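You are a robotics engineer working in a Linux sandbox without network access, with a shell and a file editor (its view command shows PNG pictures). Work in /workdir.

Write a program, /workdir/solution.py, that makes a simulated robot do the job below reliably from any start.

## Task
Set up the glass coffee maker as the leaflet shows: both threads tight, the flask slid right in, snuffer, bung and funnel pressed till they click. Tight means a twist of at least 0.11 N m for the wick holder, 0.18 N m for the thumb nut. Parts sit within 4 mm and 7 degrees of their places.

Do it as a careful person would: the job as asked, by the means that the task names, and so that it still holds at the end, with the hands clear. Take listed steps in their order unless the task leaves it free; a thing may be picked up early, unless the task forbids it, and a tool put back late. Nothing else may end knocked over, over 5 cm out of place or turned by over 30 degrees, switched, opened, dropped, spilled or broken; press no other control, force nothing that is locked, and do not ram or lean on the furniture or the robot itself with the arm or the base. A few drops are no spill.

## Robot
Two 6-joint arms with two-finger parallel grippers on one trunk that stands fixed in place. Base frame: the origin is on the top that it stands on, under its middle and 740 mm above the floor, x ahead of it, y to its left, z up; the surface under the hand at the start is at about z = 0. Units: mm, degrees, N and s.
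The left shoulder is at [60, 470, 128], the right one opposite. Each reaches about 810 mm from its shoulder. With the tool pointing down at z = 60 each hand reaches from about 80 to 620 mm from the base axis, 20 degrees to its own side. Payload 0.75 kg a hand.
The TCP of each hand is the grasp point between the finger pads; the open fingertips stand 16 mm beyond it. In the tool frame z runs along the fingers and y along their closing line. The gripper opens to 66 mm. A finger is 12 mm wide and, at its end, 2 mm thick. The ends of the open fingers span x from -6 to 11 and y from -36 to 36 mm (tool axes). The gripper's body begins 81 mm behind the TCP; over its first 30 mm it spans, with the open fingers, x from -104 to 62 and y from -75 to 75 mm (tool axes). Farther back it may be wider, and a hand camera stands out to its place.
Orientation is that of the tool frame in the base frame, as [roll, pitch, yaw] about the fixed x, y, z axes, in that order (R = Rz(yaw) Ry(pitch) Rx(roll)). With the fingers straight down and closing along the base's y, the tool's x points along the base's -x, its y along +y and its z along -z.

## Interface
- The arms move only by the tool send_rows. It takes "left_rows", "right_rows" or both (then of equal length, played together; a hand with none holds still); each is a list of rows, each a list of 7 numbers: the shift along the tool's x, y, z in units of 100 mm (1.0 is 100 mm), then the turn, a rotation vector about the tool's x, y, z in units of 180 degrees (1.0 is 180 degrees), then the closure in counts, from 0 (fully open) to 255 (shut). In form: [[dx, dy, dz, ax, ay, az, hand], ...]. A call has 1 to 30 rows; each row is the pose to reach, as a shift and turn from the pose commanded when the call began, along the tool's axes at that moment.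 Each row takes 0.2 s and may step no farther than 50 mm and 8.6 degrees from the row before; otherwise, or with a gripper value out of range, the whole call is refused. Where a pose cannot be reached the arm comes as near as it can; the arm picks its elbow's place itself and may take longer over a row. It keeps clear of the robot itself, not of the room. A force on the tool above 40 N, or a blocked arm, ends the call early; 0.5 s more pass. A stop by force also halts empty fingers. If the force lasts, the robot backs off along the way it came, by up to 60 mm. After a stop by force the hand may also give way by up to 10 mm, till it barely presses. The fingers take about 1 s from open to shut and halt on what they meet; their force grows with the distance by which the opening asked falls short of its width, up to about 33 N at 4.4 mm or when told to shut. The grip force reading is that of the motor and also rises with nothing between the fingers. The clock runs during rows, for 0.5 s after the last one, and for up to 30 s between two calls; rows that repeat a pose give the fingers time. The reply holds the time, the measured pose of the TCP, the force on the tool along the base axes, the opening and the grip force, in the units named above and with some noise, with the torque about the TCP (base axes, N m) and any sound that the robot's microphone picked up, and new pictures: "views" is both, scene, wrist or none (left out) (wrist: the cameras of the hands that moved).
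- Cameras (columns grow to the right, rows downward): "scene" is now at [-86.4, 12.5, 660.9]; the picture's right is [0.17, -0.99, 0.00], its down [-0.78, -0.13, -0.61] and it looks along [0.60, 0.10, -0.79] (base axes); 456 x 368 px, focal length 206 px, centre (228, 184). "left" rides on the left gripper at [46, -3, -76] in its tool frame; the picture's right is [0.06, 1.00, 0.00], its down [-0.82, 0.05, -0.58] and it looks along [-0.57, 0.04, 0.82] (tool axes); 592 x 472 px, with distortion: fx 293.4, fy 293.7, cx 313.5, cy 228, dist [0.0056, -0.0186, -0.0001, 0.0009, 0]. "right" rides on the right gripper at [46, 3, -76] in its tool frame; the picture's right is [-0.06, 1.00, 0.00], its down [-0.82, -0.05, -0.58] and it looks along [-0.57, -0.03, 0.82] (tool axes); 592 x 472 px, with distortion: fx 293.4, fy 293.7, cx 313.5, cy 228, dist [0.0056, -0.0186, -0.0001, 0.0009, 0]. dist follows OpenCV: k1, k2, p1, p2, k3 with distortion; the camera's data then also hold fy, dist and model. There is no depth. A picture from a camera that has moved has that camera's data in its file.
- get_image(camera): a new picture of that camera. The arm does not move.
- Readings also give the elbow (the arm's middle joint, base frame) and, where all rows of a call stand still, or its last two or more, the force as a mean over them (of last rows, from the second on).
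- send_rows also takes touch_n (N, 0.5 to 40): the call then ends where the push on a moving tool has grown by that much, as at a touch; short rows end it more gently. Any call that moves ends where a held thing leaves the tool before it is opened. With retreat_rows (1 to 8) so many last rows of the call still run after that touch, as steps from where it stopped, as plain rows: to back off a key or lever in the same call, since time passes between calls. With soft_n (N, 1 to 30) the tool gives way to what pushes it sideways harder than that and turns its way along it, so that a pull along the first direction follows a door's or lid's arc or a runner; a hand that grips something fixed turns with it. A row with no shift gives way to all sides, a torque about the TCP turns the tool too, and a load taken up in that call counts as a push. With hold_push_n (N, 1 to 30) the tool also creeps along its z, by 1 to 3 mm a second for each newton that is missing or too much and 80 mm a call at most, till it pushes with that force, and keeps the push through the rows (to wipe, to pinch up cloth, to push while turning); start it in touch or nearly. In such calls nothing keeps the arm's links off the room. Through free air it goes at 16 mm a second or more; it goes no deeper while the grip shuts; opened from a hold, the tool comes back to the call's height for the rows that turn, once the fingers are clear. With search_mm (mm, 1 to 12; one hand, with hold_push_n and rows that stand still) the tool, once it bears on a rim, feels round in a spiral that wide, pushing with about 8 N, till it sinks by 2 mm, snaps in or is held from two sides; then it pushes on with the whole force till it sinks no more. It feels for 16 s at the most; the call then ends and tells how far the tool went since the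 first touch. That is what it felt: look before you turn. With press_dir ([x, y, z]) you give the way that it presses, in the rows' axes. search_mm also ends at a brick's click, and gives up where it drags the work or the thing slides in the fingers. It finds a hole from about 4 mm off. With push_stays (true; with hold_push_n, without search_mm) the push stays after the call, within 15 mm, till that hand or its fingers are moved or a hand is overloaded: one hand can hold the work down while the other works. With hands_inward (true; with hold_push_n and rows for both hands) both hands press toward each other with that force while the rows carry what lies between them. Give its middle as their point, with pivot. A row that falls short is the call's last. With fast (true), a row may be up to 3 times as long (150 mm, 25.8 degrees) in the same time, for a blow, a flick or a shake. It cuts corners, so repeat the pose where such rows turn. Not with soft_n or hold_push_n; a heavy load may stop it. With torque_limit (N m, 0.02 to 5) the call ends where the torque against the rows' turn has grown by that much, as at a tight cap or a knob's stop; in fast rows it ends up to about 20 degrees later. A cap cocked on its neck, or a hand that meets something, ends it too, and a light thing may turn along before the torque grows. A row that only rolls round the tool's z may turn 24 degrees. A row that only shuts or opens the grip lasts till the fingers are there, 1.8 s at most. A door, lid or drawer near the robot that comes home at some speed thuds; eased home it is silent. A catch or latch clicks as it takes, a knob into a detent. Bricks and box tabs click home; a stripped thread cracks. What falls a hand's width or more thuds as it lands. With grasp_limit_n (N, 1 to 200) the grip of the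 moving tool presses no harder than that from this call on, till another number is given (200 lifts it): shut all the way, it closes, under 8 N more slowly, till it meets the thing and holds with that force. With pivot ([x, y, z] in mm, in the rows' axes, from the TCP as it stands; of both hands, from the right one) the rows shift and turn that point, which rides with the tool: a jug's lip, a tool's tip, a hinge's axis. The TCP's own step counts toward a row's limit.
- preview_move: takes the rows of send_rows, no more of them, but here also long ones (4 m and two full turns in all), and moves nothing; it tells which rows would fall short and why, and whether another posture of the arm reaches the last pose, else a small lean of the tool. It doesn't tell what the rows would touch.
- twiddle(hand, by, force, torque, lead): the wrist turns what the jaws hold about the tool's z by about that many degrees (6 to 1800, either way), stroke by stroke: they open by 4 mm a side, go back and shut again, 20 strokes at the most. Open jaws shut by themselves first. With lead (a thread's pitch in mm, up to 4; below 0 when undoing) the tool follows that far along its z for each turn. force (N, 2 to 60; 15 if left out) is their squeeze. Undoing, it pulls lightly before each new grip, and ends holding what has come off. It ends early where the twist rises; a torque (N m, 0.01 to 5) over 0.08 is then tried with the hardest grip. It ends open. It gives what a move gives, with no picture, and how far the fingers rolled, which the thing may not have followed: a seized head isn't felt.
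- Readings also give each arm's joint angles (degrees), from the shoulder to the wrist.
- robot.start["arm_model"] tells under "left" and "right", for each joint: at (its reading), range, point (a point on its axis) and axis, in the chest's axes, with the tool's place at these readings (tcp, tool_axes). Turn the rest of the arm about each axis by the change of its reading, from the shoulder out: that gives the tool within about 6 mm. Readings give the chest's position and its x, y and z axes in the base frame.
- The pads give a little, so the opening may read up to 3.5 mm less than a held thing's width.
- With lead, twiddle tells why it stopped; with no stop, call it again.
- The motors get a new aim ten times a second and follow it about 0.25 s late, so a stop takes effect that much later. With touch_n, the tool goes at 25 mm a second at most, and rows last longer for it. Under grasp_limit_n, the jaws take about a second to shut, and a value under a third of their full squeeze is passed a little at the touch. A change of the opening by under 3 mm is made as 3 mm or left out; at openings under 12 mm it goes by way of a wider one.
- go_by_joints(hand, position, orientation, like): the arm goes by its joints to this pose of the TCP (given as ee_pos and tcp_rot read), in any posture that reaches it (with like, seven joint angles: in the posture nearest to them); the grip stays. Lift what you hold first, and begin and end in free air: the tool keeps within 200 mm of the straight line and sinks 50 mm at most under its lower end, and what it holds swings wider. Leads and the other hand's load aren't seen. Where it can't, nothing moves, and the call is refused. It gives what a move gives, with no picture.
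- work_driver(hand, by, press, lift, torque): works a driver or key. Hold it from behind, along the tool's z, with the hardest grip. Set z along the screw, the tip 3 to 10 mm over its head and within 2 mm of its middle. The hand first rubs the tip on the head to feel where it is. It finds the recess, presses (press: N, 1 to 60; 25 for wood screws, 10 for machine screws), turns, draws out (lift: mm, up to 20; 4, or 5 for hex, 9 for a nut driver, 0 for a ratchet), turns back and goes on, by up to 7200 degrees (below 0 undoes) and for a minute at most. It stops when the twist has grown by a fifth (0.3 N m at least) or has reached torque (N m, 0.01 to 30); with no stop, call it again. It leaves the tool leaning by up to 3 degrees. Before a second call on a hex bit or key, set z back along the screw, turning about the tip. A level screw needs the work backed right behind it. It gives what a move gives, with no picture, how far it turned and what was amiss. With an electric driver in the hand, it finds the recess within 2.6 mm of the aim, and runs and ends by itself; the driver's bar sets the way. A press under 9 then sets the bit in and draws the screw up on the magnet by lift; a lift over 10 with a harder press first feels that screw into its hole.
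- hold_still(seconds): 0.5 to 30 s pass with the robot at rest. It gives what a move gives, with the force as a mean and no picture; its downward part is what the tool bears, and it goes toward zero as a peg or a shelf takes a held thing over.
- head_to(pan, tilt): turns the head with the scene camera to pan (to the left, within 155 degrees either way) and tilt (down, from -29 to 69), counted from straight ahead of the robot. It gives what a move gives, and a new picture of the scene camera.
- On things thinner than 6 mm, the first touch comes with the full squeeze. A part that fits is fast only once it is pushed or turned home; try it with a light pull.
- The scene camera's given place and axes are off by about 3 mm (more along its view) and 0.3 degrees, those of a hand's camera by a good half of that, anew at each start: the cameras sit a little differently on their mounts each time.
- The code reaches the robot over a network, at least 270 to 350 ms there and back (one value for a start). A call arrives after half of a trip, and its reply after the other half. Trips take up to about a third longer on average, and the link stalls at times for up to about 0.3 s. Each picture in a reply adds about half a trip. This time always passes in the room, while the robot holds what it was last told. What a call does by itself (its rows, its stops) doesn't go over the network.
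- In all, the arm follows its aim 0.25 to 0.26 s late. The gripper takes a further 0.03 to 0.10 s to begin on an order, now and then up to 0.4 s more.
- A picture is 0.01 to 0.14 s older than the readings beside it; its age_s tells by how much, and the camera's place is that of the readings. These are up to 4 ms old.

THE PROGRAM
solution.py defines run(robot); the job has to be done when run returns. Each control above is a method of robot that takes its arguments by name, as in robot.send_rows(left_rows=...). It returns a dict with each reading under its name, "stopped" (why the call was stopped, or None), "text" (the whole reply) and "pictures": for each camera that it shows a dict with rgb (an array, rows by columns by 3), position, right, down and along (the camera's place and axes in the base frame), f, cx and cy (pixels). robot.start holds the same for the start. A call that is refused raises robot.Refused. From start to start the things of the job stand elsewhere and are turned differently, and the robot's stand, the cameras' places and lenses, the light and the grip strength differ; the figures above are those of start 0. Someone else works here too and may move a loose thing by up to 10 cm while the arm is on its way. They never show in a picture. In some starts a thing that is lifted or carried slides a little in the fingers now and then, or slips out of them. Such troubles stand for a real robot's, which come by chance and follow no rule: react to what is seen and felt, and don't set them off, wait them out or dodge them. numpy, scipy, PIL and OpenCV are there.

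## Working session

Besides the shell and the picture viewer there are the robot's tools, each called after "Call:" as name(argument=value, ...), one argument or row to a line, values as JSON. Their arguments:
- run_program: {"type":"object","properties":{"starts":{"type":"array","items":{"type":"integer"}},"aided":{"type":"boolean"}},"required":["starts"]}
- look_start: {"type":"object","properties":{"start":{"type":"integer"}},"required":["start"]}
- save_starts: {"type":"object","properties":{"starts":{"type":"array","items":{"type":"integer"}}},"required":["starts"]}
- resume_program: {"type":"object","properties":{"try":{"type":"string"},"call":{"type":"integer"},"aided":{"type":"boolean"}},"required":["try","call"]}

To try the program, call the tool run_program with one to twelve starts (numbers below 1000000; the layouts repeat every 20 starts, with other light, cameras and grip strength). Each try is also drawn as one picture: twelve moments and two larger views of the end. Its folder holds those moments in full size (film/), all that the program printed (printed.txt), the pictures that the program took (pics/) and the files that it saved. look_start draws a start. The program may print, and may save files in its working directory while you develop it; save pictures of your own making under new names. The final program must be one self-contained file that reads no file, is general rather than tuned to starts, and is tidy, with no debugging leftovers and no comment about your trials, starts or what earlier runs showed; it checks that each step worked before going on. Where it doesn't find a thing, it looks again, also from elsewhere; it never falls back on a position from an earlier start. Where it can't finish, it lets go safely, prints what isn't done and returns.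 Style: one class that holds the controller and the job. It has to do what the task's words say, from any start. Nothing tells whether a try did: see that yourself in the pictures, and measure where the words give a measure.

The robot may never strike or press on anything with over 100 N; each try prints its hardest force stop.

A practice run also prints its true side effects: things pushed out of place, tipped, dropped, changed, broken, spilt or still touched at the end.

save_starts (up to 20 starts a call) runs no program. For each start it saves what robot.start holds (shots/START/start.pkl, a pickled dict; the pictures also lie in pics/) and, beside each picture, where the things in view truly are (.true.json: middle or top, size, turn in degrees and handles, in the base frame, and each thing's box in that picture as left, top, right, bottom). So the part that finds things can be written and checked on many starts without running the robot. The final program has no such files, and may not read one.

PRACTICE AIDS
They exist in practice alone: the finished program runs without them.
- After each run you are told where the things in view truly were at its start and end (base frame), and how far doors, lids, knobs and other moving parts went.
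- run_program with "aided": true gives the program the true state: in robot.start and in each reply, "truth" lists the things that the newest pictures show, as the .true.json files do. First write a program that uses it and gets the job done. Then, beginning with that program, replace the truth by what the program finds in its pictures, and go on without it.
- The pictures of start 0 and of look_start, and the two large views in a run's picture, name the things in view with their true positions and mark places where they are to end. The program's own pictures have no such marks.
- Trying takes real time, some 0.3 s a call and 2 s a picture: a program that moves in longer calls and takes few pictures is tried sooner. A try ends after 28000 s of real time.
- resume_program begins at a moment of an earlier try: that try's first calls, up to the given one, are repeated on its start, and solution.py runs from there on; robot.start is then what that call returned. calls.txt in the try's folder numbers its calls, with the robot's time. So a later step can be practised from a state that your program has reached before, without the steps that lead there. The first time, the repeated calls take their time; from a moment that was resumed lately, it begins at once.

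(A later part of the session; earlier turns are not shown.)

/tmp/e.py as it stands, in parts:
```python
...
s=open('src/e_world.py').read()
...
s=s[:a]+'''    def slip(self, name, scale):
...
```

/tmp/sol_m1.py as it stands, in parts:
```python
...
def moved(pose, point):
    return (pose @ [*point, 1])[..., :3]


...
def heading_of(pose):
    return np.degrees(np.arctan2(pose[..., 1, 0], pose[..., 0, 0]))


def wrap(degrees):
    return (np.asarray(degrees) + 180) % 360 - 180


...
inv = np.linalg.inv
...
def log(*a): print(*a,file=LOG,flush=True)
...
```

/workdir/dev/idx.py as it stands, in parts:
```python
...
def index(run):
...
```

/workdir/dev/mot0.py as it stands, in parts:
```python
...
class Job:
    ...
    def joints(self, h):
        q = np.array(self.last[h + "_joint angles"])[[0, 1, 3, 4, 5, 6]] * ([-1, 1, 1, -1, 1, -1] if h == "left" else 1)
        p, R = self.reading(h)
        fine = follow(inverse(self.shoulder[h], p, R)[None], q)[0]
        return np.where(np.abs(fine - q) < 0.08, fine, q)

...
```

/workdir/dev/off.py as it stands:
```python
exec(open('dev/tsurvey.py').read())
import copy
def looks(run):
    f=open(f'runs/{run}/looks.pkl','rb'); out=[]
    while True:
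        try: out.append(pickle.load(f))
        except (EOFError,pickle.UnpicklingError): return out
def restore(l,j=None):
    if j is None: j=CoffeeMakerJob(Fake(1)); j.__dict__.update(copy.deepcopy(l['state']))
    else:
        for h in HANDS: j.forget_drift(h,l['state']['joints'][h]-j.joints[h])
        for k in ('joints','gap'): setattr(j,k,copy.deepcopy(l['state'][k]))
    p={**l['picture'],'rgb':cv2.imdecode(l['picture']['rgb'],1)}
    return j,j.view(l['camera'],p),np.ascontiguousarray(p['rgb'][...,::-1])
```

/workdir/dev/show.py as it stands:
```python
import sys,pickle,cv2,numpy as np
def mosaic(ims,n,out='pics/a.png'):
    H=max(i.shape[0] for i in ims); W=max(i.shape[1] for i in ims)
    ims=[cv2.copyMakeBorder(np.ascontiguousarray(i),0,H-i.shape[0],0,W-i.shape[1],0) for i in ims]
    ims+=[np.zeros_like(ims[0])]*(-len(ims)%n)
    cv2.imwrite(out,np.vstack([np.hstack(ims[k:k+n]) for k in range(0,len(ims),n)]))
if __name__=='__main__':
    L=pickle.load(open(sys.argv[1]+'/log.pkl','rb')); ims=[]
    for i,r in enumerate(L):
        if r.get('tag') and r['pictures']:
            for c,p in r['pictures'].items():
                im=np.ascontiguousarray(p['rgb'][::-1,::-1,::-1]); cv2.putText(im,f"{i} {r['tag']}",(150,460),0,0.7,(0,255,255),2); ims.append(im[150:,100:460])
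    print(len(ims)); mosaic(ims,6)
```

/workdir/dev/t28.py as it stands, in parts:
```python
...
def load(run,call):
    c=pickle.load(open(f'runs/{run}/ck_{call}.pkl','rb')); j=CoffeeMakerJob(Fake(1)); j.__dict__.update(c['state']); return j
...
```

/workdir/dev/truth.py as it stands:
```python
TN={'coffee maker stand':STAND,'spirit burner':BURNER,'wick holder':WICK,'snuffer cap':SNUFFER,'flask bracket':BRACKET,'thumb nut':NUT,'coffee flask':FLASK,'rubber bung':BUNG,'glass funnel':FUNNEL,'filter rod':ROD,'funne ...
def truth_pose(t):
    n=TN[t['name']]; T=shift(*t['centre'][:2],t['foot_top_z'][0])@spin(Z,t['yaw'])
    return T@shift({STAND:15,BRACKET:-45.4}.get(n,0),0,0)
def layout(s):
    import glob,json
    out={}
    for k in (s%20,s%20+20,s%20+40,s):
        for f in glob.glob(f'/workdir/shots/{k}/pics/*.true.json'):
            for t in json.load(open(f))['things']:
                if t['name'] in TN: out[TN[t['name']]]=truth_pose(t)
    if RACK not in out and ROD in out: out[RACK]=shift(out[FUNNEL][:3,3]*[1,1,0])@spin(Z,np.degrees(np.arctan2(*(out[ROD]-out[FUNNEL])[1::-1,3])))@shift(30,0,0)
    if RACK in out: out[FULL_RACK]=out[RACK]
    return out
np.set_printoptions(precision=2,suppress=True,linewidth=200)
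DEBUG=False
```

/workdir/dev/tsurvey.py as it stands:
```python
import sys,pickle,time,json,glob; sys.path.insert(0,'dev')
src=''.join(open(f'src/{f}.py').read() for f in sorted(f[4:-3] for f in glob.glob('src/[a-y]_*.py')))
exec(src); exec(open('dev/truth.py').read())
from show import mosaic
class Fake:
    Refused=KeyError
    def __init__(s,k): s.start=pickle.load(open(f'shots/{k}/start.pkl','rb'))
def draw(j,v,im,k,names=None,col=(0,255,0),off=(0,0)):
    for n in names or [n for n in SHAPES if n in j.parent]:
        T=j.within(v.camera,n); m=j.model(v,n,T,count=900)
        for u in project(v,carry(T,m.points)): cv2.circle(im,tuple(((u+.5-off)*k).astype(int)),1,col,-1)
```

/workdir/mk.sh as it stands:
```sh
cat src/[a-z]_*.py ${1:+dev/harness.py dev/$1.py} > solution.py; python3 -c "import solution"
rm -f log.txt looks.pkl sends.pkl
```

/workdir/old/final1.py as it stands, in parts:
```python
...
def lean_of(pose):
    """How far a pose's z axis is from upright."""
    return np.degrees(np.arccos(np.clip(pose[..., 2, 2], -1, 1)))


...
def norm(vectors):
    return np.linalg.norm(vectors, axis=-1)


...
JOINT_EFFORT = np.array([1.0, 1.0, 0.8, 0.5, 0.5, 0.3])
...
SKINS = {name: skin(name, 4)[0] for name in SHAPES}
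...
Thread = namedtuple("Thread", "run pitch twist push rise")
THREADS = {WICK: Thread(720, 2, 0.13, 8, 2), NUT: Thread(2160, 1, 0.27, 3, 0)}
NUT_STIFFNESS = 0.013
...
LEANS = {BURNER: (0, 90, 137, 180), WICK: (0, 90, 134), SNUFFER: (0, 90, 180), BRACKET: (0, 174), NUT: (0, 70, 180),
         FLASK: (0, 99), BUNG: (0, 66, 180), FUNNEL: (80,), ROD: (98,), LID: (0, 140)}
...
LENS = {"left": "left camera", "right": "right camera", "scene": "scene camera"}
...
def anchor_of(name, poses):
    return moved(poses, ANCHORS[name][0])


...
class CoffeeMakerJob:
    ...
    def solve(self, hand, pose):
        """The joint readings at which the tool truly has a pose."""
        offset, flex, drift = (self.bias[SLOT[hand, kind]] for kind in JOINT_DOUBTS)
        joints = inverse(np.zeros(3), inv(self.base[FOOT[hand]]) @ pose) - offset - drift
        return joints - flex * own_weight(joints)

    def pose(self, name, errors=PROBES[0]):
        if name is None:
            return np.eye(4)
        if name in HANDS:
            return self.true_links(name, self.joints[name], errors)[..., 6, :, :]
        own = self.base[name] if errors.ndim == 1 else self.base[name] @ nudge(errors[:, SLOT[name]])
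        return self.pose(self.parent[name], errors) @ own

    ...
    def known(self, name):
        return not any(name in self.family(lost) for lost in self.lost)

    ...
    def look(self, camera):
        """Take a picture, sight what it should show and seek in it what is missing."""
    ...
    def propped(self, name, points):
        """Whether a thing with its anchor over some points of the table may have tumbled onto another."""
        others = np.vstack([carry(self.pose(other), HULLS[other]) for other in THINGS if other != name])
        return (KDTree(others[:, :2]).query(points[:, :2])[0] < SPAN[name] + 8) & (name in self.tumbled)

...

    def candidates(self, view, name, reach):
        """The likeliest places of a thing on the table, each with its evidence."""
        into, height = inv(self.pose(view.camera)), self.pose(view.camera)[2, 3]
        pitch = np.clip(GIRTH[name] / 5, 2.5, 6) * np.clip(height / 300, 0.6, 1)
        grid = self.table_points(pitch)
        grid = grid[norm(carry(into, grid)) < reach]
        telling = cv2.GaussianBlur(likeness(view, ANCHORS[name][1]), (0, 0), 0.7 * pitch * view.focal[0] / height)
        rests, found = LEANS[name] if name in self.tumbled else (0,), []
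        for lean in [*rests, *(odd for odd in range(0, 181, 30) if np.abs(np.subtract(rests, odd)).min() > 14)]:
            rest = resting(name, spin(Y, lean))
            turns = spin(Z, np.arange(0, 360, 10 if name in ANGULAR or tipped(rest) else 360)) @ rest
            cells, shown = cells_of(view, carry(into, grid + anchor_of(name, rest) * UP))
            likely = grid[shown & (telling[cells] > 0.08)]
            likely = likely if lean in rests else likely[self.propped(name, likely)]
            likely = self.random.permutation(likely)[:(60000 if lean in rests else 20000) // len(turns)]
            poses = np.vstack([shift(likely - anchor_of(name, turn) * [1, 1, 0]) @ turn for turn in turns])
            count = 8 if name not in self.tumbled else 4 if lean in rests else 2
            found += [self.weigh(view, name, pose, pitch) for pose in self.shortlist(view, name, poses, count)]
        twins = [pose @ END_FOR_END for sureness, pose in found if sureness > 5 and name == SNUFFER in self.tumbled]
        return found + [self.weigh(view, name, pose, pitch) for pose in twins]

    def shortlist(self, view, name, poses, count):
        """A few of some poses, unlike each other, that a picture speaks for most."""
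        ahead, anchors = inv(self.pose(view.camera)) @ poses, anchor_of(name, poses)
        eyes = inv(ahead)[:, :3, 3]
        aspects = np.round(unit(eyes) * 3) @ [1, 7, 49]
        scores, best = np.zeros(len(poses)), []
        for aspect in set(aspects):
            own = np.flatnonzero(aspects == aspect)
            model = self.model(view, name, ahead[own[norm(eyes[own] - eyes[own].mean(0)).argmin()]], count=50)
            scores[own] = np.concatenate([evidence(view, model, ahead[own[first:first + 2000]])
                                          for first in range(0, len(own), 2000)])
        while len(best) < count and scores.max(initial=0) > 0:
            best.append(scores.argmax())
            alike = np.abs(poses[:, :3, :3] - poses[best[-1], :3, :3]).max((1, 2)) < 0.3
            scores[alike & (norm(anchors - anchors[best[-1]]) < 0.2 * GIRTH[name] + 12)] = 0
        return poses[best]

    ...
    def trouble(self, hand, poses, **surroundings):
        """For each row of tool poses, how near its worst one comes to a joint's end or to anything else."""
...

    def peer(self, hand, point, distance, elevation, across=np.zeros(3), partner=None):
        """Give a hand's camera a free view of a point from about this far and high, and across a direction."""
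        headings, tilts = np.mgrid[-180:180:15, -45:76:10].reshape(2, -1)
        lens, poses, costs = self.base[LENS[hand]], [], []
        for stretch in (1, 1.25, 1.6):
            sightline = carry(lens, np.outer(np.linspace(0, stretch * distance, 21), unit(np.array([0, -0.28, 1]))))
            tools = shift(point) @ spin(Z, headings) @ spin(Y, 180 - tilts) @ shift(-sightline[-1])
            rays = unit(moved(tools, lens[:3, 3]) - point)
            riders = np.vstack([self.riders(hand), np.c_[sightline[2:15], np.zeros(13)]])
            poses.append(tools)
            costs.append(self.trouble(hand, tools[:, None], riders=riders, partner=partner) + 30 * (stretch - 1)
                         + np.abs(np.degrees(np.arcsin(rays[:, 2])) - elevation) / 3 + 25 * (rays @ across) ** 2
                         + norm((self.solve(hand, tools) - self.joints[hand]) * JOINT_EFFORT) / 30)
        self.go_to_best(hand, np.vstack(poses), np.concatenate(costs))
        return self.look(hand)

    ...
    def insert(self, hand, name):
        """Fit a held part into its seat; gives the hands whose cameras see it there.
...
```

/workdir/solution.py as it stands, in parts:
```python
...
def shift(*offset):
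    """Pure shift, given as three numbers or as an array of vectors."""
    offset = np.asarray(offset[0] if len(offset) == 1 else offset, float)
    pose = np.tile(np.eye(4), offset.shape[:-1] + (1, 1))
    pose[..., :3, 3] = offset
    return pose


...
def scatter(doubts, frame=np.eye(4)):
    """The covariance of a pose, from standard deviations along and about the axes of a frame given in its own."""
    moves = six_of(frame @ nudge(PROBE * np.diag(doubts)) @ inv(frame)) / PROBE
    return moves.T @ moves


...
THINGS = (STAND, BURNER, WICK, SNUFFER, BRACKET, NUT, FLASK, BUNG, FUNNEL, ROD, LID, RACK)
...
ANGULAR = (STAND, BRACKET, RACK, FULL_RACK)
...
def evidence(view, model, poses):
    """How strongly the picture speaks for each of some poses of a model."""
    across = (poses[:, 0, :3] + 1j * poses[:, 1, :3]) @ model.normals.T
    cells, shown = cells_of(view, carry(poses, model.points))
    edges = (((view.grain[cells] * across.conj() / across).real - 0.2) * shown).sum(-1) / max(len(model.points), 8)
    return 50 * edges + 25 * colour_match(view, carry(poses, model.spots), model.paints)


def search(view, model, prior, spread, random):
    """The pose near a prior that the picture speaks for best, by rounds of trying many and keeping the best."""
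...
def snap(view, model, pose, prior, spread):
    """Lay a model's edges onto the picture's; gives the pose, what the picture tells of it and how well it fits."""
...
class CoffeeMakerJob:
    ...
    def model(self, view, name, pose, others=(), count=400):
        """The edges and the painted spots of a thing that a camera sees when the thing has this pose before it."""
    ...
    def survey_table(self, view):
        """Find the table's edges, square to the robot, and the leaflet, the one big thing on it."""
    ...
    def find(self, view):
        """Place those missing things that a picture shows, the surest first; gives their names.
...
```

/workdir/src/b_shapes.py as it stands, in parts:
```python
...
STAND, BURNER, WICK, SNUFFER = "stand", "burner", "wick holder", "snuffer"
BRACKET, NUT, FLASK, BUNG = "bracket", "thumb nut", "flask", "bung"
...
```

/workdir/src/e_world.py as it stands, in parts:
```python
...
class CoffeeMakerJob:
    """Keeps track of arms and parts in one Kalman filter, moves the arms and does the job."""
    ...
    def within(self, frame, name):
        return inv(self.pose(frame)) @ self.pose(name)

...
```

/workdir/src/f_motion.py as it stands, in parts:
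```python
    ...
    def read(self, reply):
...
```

```bash
cd /workdir && cat > dev/t77.py <<'EOF'
"""final nut twist against the bracket's turn and the flask's side offset"""
exec(open('dev/off.py').read()); import glob,re
rows=[]
for run in sorted(sum([glob.glob(f'runs/{r}_start*') for r in sys.argv[1:]],[])):
    try: L=looks(run[5:])
    except Exception: continue
    on=False; idle=[]; tw=[]; F=[]
    for l in open(run+'/log.txt'):
        if l.startswith('==='): on=l.startswith('=== screw thumb')
        m=re.match(r'\s+twist (\S+) (\d+) (\d+)',l)
        if on and m: (idle if int(m.group(3))==0 else tw).append((float(m.group(1)),int(m.group(3))))
    ys=[];fs=[];est=[]
    for l in L:
        d={TN.get(t['name']):t for t in l['truth'] or []}; s=l['state']
        if BRACKET in d and STAND in d and s['tightness'][NUT]>=.27:
            ys.append(wrap(d[BRACKET]['yaw']-d[STAND]['yaw']))
            if FLASK in d and s['parent'][FLASK]==BRACKET: fs.append(moved(inv(truth_pose(d[STAND])),np.array(d[FLASK]['centre'],float))[1])
            j=CoffeeMakerJob.__new__(CoffeeMakerJob); j.__dict__.update(s); est.append(heading_of(j.within(STAND,BRACKET)))
    if tw and ys and fs:
        i=np.mean([t for t,_ in idle]); rows.append((tw[-1][0],tw[-1][0]-i,np.mean(ys),np.mean(fs),np.median(est),run[5:],i,[f'{a%100}:{100*(t-i):.0f}' for t,a in tw[-4:]]))
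for r in sorted(rows): print(f"{r[5]} read {r[0]:.2f} idle {r[6]:.2f} growth {r[1]:.2f} yaw {r[2]:+.1f} est {r[4]:+.1f} flask {r[3]:+.1f}",*r[7])
print(np.corrcoef(np.array([r[:5] for r in rows]).T).round(2))
EOF
python3 dev/t77.py 055 056 064 2>&1 | cut -c1-150
```

```text
055_start106 read 0.31 idle 0.05 growth 0.26 yaw -1.0 est -1.4 flask -1.2 77:11 86:19 90:28 93:26
056_start113 read 0.33 idle 0.04 growth 0.28 yaw +0.0 est -0.5 flask +0.0 60:12 68:24 71:25 74:28
064_start302 read 0.34 idle 0.04 growth 0.30 yaw -1.9 est -1.2 flask -1.8 65:7 73:21 76:29 79:30
055_start108 read 0.35 idle 0.04 growth 0.30 yaw -1.0 est -0.3 flask -1.7 63:11 72:22 78:26 81:30
055_start103 read 0.35 idle 0.04 growth 0.31 yaw +0.0 est -1.6 flask -0.8 64:7 74:21 80:32 83:31
055_start109 read 0.35 idle 0.05 growth 0.30 yaw -1.0 est -0.4 flask -0.2 75:8 85:18 92:24 95:30
056_start115 read 0.36 idle 0.04 growth 0.32 yaw -1.0 est -1.6 flask -1.2 71:8 81:13 89:25 92:32
055_start107 read 0.37 idle 0.06 growth 0.31 yaw +0.0 est -1.0 flask +0.1 72:6 82:22 89:31 92:31
064_start303 read 0.37 idle 0.06 growth 0.31 yaw -1.0 est -0.0 flask -0.6 55:8 65:16 72:24 75:31
056_start118 read 0.37 idle 0.03 growth 0.34 yaw -1.4 est -0.7 flask -1.4 58:8 68:8 77:30 81:34
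064_start308 read 0.37 idle 0.04 growth 0.34 yaw -1.0 est -0.5 flask -1.2 68:5 79:7 89:21 95:34
056_start116 read 0.38 idle 0.05 growth 0.33 yaw -1.0 est -1.2 flask -0.9 59:8 68:21 74:30 77:33
064_start305 read 0.38 idle 0.06 growth 0.32 yaw -1.0 est -1.0 flask -0.9 67:1 79:8 90:24 96:32
056_start100 read 0.38 idle 0.05 growth 0.33 yaw -0.1 est -0.8 flask -0.6 72:9 83:16 91:32 94:33
055_start100 read 0.39 idle 0.04 growth 0.35 yaw +0.0 est -0.4 flask -0.4 70:4 82:15 90:31 93:35
056_start114 read 0.39 idle 0.06 growth 0.32 yaw -1.0 est -1.3 flask -1.2 82:12 91:25 94:27 97:32
064_start311 read 0.39 idle 0.05 growth 0.34 yaw -1.0 est -0.5 flask -1.6 66:15 74:20 77:29 80:34
064_start318 read 0.39 idle 0.06 growth 0.33 yaw -1.0 est -0.9 flask -1.2 58:4 69:11 78:28 82:33
055_start105 read 0.40 idle 0.05 growth 0.35 yaw -1.0 est -0.9 flask -1.2 64:4 74:10 84:21 90:35
055_start101 read 0.41 idle 0.05 growth 0.36 yaw +0.0 est -0.6 flask -0.2 80:17 87:20 90:29 93:36
056_start112 read 0.41 idle 0.06 growth 0.36 yaw -0.3 est -0.7 flask -0.5 59:8 69:9 78:24 83:36
055_start110 read 0.42 idle 0.06 growth 0.36 yaw -1.0 est -1.1 flask -1.0 60:0 73:-7 88:30 94:36
055_start104 read 0.43 idle 0.07 growth 0.36 yaw +0.0 est +0.3 flask +0.1 78:15 83:19 85:20 88:36
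064_start211 read 0.43 idle 0.06 growth 0.37 yaw -2.0 est -2.8 flask -3.5 57:3 68:10 78:25 83:37
056_start102 read 0.43 idle 0.03 growth 0.40 yaw -1.0 est -1.5 flask -1.7 63:9 72:20 78:32 81:40
056_start104 read 0.48 idle 0.06 growth 0.42 yaw -1.0 est -0.3 flask -0.2 49:4 60:8 70:24 76:42
056_start117 read 0.49 idle 0.07 growth 0.42 yaw +0.0 est -0.7 flask +0.6 65:10 75:27 80:29 83:42
[[1.   0.97 0.1  0.16 0.04]
 [0.97 1.   0.07 0.09 0.02]
 [0.1  0.07 1.   0.8  0.44]
 [0.16 0.09 0.8  1.   0.67]
 [0.04 0.02 0.44 0.67 1.  ]]
```

```bash
cd /workdir && python3 - <<'EOF'
import sys; sys.path.insert(0,'dev'); from ed import sub
import glob
f=[p for p in glob.glob('src/*.py') if 'def candidates' in open(p).read()][0][4:-3]; print(f)
sub(f,'''        rests, found = LEANS[name] if name in self.tumbled else (0,), []
''','''        near_last = norm((grid - anchor_of(name, self.pose(name)))[:, :2]) < 20
        rests, found = LEANS[name] if name in self.tumbled else (0,), []
''')
sub(f,'''            likely = grid[shown & (telling[cells] > 0.08)]
            likely = likely if lean in rests else likely[self.propped(name, likely)]
            likely = self.random.permutation(likely)[:(60000 if lean in rests else 20000) // len(turns)]
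''','''            ranked = np.argsort(-telling[cells] * self.random.uniform(0.3, 1, len(grid)) - near_last)
            likely = grid[ranked[(shown & (telling[cells] > 0.08))[ranked]]]
            likely = likely if lean in rests else likely[self.propped(name, likely)]
            likely = likely[:(60000 if lean in rests else 20000) // len(turns)]
''')
f=[p for p in glob.glob('src/*.py') if 'def peer' in open(p).read()][0][4:-3]; print(f)
sub(f,'''            poses.append(tools)
            costs.append(self.trouble(hand, tools[:, None], riders=riders, partner=partner) + 30 * (stretch - 1)
                         + np.abs(np.degrees(np.arcsin(rays[:, 2])) - elevation) / 3 + 25 * (rays @ across) ** 2
                         + norm((self.solve(hand, tools) - self.joints[hand]) * JOINT_EFFORT) / 30)
''','''            joints = self.solve(hand, tools)
            cornered = joints[:, 0] * np.sign(self.shoulder[hand][1]) > 80  # between the arm's base and a wall
            poses.append(tools)
            costs.append(self.trouble(hand, tools[:, None], riders=riders, partner=partner) + 30 * (stretch - 1)
                         + np.abs(np.degrees(np.arcsin(rays[:, 2])) - elevation) / 3 + 25 * (rays @ across) ** 2
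                         + norm((joints - self.joints[hand]) * JOINT_EFFORT) / 30 + np.where(cornered, np.inf, 0))
''')
sub('d_task','NUT: Thread(2160, 1, 0.27, 3, 0)','NUT: Thread(2160, 1, 0.25, 3, 0)')
EOF
head -12 dev/tsurvey.py; grep -n "NOWHERE =" src/*.py
cat > dev/t78.py <<'EOF'
"""old against new search on logged looks in which a lost thing is in view: t78.py tumbled|plain MAX RUNS"""
exec(open('dev/off.py').read()); import time,glob,inspect,textwrap,re,random
from concurrent.futures import ProcessPoolExecutor
src=open('old/final1.py').read(); a=src.index('    def candidates('); b=src.index('    def shortlist(')
exec(textwrap.dedent(src[a:b]).replace('def candidates','def old_candidates')); new_candidates=CoffeeMakerJob.candidates
mode,most=sys.argv[1],int(sys.argv[2]); cases=[]
for run in sorted(sum([glob.glob(f'runs/{r}_start*') for r in sys.argv[3:]],[])):
    try: L=looks(run[5:])
    except Exception: continue
    mine=[]
    for i,l in enumerate(L):
        s=l['state']; sought=s['lost']&s['tumbled'] if mode=='tumbled' else s['lost']-s['tumbled']
        if not sought or mode=='tumbled' and l['camera']=='scene' or not s['wood'] and i: continue
        j=CoffeeMakerJob(Fake(1)); j.__dict__.update(s); eye=j.pose(LENS[l['camera']])[:3,3]
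        ts={TN[t['name']]:t for t in l['truth'] or [] if TN.get(t['name']) in sought and (mode!='tumbled' or norm(eye-t['centre'])<370) and t['centre'][2]>0}
        if ts and i: mine.append((run[5:],i,l,ts))
    random.Random(0).shuffle(mine); cases+=mine[:6 if mode=='tumbled' else 2]
random.Random(1).shuffle(cases); cases=cases[:most]; print(len(cases),'cases',flush=True)
def one(k):
    run,i,l,ts=cases[k]; out=[]
    for fn in (old_candidates,new_candidates):
        CoffeeMakerJob.candidates=fn; res=[]
        for seed in range(2 if mode=='tumbled' else 1):
            j,v,im=restore(l); j.random=np.random.default_rng(seed); j.view=lambda c,v=v:v; j.look(l['camera'])
            for n,t in ts.items():
                c=moved(j.pose(n),(SKINS[n].min(0)+SKINS[n].max(0))/2)
                res.append('-' if not j.known(n) else 'ok' if norm((c-t['centre'])[:2])<25 and abs(lean_of(j.pose(n))-t['tilt'])<20 else 'BAD')
        out.append(res)
    return run,i,list(ts),out
tot=[{},{}]
with ProcessPoolExecutor(2) as ex:
    for run,i,ns,out in ex.map(one,range(len(cases))):
        for t,res in zip(tot,out):
            for r in res: t[r]=t.get(r,0)+1
        if out[0]!=out[1] or 'BAD' in out[1]: print(run,i,ns,out,flush=True)
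print('old',tot[0],'new',tot[1])
EOF
sh mk.sh; OMP_NUM_THREADS=1 OPENBLAS_NUM_THREADS=1 timeout 560 python3 dev/t78.py tumbled 50 053 054 055 056 058 064 2>&1 | cut -c1-160
```

```text
e_world
g_survey
import sys,pickle,time,json,glob; sys.path.insert(0,'dev')
src=''.join(open(f'src/{f}.py').read() for f in sorted(f[4:-3] for f in glob.glob('src/[a-y]_*.py')))
exec(src); exec(open('dev/truth.py').read())
from show import mosaic
class Fake:
    Refused=KeyError
    def __init__(s,k): s.start=pickle.load(open(f'shots/{k}/start.pkl','rb'))
def draw(j,v,im,k,names=None,col=(0,255,0),off=(0,0)):
    for n in names or [n for n in SHAPES if n in j.parent]:
        T=j.within(v.camera,n); m=j.model(v,n,T,count=900)
        for u in project(v,carry(T,m.points)): cv2.circle(im,tuple(((u+.5-off)*k).astype(int)),1,col,-1)
src/e_world.py:24:NOWHERE = shift(0, 0, -5000)
50 cases
055_start111 50 ['snuffer'] [['-', '-'], ['-', 'ok']]
064_start202 90 ['thumb nut'] [['-', 'ok'], ['ok', 'ok']]
054_start35 43 ['snuffer'] [['-', 'ok'], ['ok', 'ok']]
055_start104 12 ['burner'] [['BAD', 'BAD'], ['BAD', 'BAD']]
old {'ok': 86, '-': 12, 'BAD': 2} new {'ok': 89, '-': 9, 'BAD': 2}
```

```bash
cd /workdir; OMP_NUM_THREADS=1 OPENBLAS_NUM_THREADS=1 python3 dev/t75.py 064_start202 "thumb nut" 76 78 80 85 87 88 2>&1 | cut -c1-250; OMP_NUM_THREADS=1 OPENBLAS_NUM_THREADS=1 timeout 420 python3 dev/t78.py plain 44 055 056 064 2>&1 | cut -c1-260
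```

```text
76 right lost True dist 146 likely 12999 ['4/70', '4/70', '4/70', '4/70'] cpu 4.4
78 right lost True dist 277 likely 3334 ['-', '5/70', '-', '5/70'] cpu 3.8
80 right lost True dist 343 likely 4354 ['-', '-', '-', '-'] cpu 3.4
85 right lost True dist 261 likely 10012 ['5/70', '5/70', '5/70', '5/70'] cpu 3.7
87 right lost True dist 159 likely 8641 ['5/69', '5/69', '5/69', '5/69'] cpu 3.8
88 right lost True dist 295 likely 4278 ['-', '-', '-', '-'] cpu 3.9
44 cases
concurrent.futures.process._RemoteTraceback: 
"""
Traceback (most recent call last):
  File "/workdir/dev/t78.py", line 24, in one
    j,v,im=restore(l); j.random=np.random.default_rng(seed); j.view=lambda c,v=v:v; j.look(l['camera'])
                                                                                    ~~~~~~^^^^^^^^^^^^^
  File "<string>", line 1025, in look
  File "<string>", line 1181, in find
  File "<string>", line 1086, in candidates
  File "<string>", line 851, in pose
KeyError: 'holder with funnel and rod'
"""

The above exception was the direct cause of the following exception:

Traceback (most recent call last):
  File "/workdir/dev/t78.py", line 32, in <module>
    for run,i,ns,out in ex.map(one,range(len(cases))):
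                        ~~~~~~^^^^^^^^^^^^^^^^^^^^^^^
KeyError: 'holder with funnel and rod'
```

```bash
cd /workdir && python3 - <<'EOF'
import sys; sys.path.insert(0,'dev'); from ed import sub
sub('e_world','near_last = norm((grid','near_last = name in self.tumbled and norm((grid')
EOF
cat > dev/t79.py <<'EOF'
exec(open('dev/off.py').read())
L=looks(sys.argv[1]); name=TN[sys.argv[2]]
for i in map(int,sys.argv[3:]):
    l=L[i]; j,v,im=restore(l); t=[t for t in l['truth'] if t['name']==sys.argv[2]][0]; c=np.array(t['centre'])+[5,1,0]
    j.view=lambda c,v=v:v; sl=j.shortlist; ju=j.judge; out=[]
    def shortlist(view,n,poses,count):
        b=sl(view,n,poses,count)
        if len(poses) and abs(lean_of(poses[0])-t['tilt'])<5:
            d=norm((anchor_of(n,poses)-c)[:,:2]); out.append(f"near {(d<5).sum()}/{len(d)} short {[int(norm((anchor_of(n,p)-c)[:2])) for p in b]}")
            for p in b:
                if norm((anchor_of(n,p)-c)[:2])<15:
                    prior=inv(j.pose(v.camera))@p; m=j.model(v,n,prior,(),200); spread=scatter([3,3,1,0,0,6],inv(p)@shift(anchor_of(n,p)))
                    f=snap(v,m,search(v,m,prior,spread,j.random),prior,spread); out.append(f"[ev {evidence(v,m,f.pose[None])[0]:.0f} fit {f.fit:.2f} yaw {np.degrees(np.arctan2(p[1,2],p[0,2]))%360:.0f}]")
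        return b
    j.shortlist=shortlist; j.look(l['camera']); print(i,j.known(name),*out)
EOF
OMP_NUM_THREADS=1 python3 dev/t79.py 064_start202 "thumb nut" 78 80 88; grep -n "LEAST_FIT =\|PLAIN_FIT\b.*=" solution.py | head -3;  OMP_NUM_THREADS=1 OPENBLAS_NUM_THREADS=1 timeout 480 python3 dev/t78.py plain 44 055 056 064 2>&1 | tail -12 | cut -c1-260
```

```text
78 False near 504/59976 short [2, 6, 6, 4] [ev 28 fit 0.53 yaw 270] [ev 13 fit 0.41 yaw 70] [ev 28 fit 0.50 yaw 290] [ev 20 fit 0.43 yaw 40]
80 False near 432/59976 short [1, 2, 1, 4] [ev 45 fit 0.56 yaw 150] [ev 42 fit 0.54 yaw 170] [ev 36 fit 0.43 yaw 120] [ev 32 fit 0.44 yaw 190]
88 False near 0/59976 short [153, 70, 158, 143]
756:LEAST_FIT = {SNUFFER: 0.5, FLASK: 0.45, FUNNEL: 0.4, RACK: 0.37, FULL_RACK: 0.35}
757:PLAIN_FIT, SURE = 0.57, 13
44 cases
old {'-': 68, 'ok': 5} new {'-': 68, 'ok': 5}
```

```bash
cd /workdir && cat > dev/t80.py <<'EOF'
"""old against new search in the first scene picture"""
exec(open('dev/off.py').read()); import glob,textwrap
from concurrent.futures import ProcessPoolExecutor
src=open('old/final1.py').read(); a=src.index('    def candidates('); b=src.index('    def shortlist(')
exec(textwrap.dedent(src[a:b]).replace('def candidates','def old_candidates')); new_candidates=CoffeeMakerJob.candidates
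def one(run):
    try: l=pickle.load(open(run+'/looks.pkl','rb'))
    except Exception: return run,None
    ts={TN[t['name']]:t for t in l['truth'] if t['name'] in TN}; out=[]
    for fn in (old_candidates,new_candidates):
        CoffeeMakerJob.candidates=fn; j,v,im=restore(l); j.survey_table(v); j.find(v); res={}
        for n in THINGS:
            if n in ts:
                c=moved(j.pose(n),(SKINS[n].min(0)+SKINS[n].max(0))/2)
                res[n]='-' if not j.known(n) else 'ok' if norm((c-ts[n]['centre'])[:2])<25 and (n not in ANGULAR or abs(wrap(heading_of(j.pose(n))-ts[n]['yaw']))<15) else 'BAD'
        out.append(res)
    return run,out
tot=[{},{}]
with ProcessPoolExecutor(2) as ex:
    for run,out in ex.map(one,sorted(sum([glob.glob(f'runs/{r}_start*') for r in sys.argv[1:]],[]))):
        if not out: continue
        for t,res in zip(tot,out):
            for r in res.values(): t[r]=t.get(r,0)+1
        d={n:(out[0][n],out[1][n]) for n in out[0] if out[0][n]!=out[1][n] or out[1][n]=='BAD'}
        if d: print(run[5:],d,flush=True)
print('old',tot[0],'new',tot[1])
EOF
OMP_NUM_THREADS=1 OPENBLAS_NUM_THREADS=1 timeout 560 python3 dev/t80.py 055 056 064 2>&1 | tail -14 | cut -c1-200; sh mk.sh; awk 'length>120' solution.py | wc -l; diff old/final1.py solution.py
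```

```text
055_start101 {'funnel': ('ok', '-'), 'filter rod': ('ok', '-')}
055_start102 {'funnel': ('ok', '-'), 'filter rod': ('ok', '-')}
055_start105 {'bracket': ('-', 'ok'), 'filter rod': ('ok', 'BAD')}
055_start106 {'funnel': ('-', 'ok'), 'filter rod': ('-', 'ok')}
056_start111 {'burner': ('ok', '-')}
056_start115 {'burner': ('ok', '-')}
056_start117 {'filter rod': ('ok', 'BAD'), 'funnel holder': ('ok', 'BAD')}
064_start202 {'funnel': ('ok', '-'), 'filter rod': ('ok', '-')}
064_start305 {'funnel': ('ok', '-'), 'filter rod': ('ok', '-')}
064_start311 {'bracket': ('ok', '-')}
old {'ok': 246, '-': 110} new {'ok': 235, '-': 118, 'BAD': 3}
0
642c642
< THREADS = {WICK: Thread(720, 2, 0.13, 8, 2), NUT: Thread(2160, 1, 0.27, 3, 0)}
---
> THREADS = {WICK: Thread(720, 2, 0.13, 8, 2), NUT: Thread(2160, 1, 0.25, 3, 0)}
1085a1086
>         near_last = name in self.tumbled and norm((grid - anchor_of(name, self.pose(name)))[:, :2]) < 20
1091c1092,1093
<             likely = grid[shown & (telling[cells] > 0.08)]
---
>             ranked = np.argsort(-telling[cells] * self.random.uniform(0.3, 1, len(grid)) - near_last)
>             likely = grid[ranked[(shown & (telling[cells] > 0.08))[ranked]]]
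1093c1095
<             likely = self.random.permutation(likely)[:(60000 if lean in rests else 20000) // len(turns)]
---
>             likely = likely[:(60000 if lean in rests else 20000) // len(turns)]
1487a1490,1491
>             joints = self.solve(hand, tools)
>             cornered = joints[:, 0] * np.sign(self.shoulder[hand][1]) > 80  # between the arm's base and a wall
1491c1495
<                          + norm((self.solve(hand, tools) - self.joints[hand]) * JOINT_EFFORT) / 30)
---
>                          + norm((joints - self.joints[hand]) * JOINT_EFFORT) / 30 + np.where(cornered, np.inf, 0))
```

```bash
cd /workdir && python3 - <<'EOF'
import sys; sys.path.insert(0,'dev'); from ed import sub
sub('e_world','''        near_last = name in self.tumbled and norm((grid - anchor_of(name, self.pose(name)))[:, :2]) < 20
''','')
sub('e_world','''            ranked = np.argsort(-telling[cells] * self.random.uniform(0.3, 1, len(grid)) - near_last)
            likely = grid[ranked[(shown & (telling[cells] > 0.08))[ranked]]]
''','''            likely = self.random.permutation(np.flatnonzero(shown & (telling[cells] > 0.08)))
            if name in self.tumbled:  # first come the places where it was, then those that best show its paint
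                promise = telling[cells] + (norm((grid - anchor_of(name, self.pose(name)))[:, :2]) < 20)
                likely = likely[np.argsort(-promise[likely] * self.random.uniform(0.4, 1, len(likely)))]
            likely = grid[likely]
''')
EOF
OMP_NUM_THREADS=1 OPENBLAS_NUM_THREADS=1 timeout 400 python3 dev/t80.py 055 056 064 2>&1 | tail -14 | cut -c1-200; OMP_NUM_THREADS=1 OPENBLAS_NUM_THREADS=1 python3 dev/t75.py 064_start202 "thumb nut" 76 78 85 87 2>&1 | cut -c1-250; sh mk.sh; awk 'length>120' solution.py | wc -l
```

```text
055_start102 {'funnel': ('ok', '-'), 'filter rod': ('ok', '-')}
055_start105 {'bracket': ('-', 'ok'), 'flask': ('ok', '-')}
055_start106 {'funnel': ('-', 'ok'), 'filter rod': ('-', 'ok')}
056_start113 {'funnel': ('ok', '-'), 'filter rod': ('ok', '-')}
056_start115 {'burner': ('ok', '-')}
056_start118 {'burner': ('-', 'ok')}
064_start311 {'bracket': ('ok', '-'), 'funnel': ('ok', '-'), 'filter rod': ('ok', '-')}
old {'ok': 246, '-': 110} new {'ok': 241, '-': 115}
76 right lost True dist 146 likely 12999 ['4/70', '4/70', '4/70', '4/70'] cpu 4.6
78 right lost True dist 277 likely 3334 ['5/70', '-', '-', '5/70'] cpu 4.1
85 right lost True dist 261 likely 10012 ['5/70', '5/70', '5/70', '5/70'] cpu 3.7
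87 right lost True dist 159 likely 8641 ['5/69', '5/69', '5/69', '5/69'] cpu 4.2
0
```

```bash
cd /workdir && OMP_NUM_THREADS=1 OPENBLAS_NUM_THREADS=1 timeout 570 python3 dev/t78.py tumbled 56 053 054 055 056 058 064 2>&1 | cut -c1-160
```

```text
56 cases
055_start111 50 ['snuffer'] [['-', '-'], ['ok', 'ok']]
064_start202 90 ['thumb nut'] [['-', 'ok'], ['ok', 'ok']]
054_start35 43 ['snuffer'] [['-', 'ok'], ['ok', 'ok']]
055_start104 12 ['burner'] [['BAD', 'BAD'], ['BAD', 'BAD']]
old {'ok': 98, '-': 12, 'BAD': 2} new {'ok': 102, '-': 8, 'BAD': 2}
```

```bash
cd /workdir && sh mk.sh && cp solution.py old/final2.py && rm -rf old/src_final2 && cp -r src old/src_final2 && ls runs/064_start202/ck_329.pkl && ./rs 064_start202 329 m1 && echo built
```

```text
runs/064_start202/ck_329.pkl
built
```

Call:
resume_program(
  try="064_start202",
  call=329,
  aided=true,
)

```text
start 202: the program ran to its end; ended at 1728 s after 494 calls; force stops 0; side effects: none; picture: runs/065_start202/film.png
truly, at the start (base frame, mm): coffee maker stand middle [163.0, -26.0, 104.0], turned 71.0 degrees; spirit burner middle [317.0, -198.0, 18.0], turned 99.0 degrees; flask bracket middle [112.0, -303.0, 10.0], turned 91.0 degrees; coffee flask middle [317.0, 217.0, 63.0], turned 73.0 degrees; filter rod middle [150.0, 244.0, 75.0], turned 61.0 degrees; funnel lid middle [323.0, 324.0, 17.0], turned 84.0 degrees; wick holder middle [244.0, -193.0, 14.0], turned 100.0 degrees; snuffer cap middle [251.0, -255.0, 9.0], turned 113.0 degrees; thumb nut middle [290.0, -336.0, 12.0], turned 70.0 degrees; rubber bung middle [328.0, 118.0, 12.0], turned 89.0 degrees; glass funnel middle [111.0, 174.0, 127.0], turned 61.0 degrees; funnel holder middle [122.0, 202.0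, 65.0], turned 61.0 degrees
truly, at the end (base frame, mm): coffee maker stand middle [163.0, -26.0, 104.0], turned 71.0 degrees; spirit burner middle [167.0, -12.0, 24.0], turned -24.0 degrees; flask bracket middle [160.0, -37.0, 186.0], turned 69.0 degrees; coffee flask middle [169.0, -12.0, 139.0], turned 123.0 degrees; filter rod middle [169.0, -13.0, 249.0], turned 107.0 degrees; funnel lid middle [169.0, -11.0, 328.0], turned 132.0 degrees; wick holder middle [167.0, -12.0, 46.0], turned 27.0 degrees; thumb nut middle [144.0, -80.0, 207.0], turned 42.0 degrees; rubber bung middle [169.0, -12.0, 201.0], turned 90.0 degrees; glass funnel middle [169.0, -12.0, 209.0], turned 133.0 degrees
thum@329 screw@403 flas@544 bung@600 funn@650 filt@725 lid@783 The coffee maker is set up.
end t1728 wall 1246 cpu 142
```

```bash
cd /workdir && sh mk.sh && cmp solution.py old/final2.py && echo clean
```

```text
clean
```

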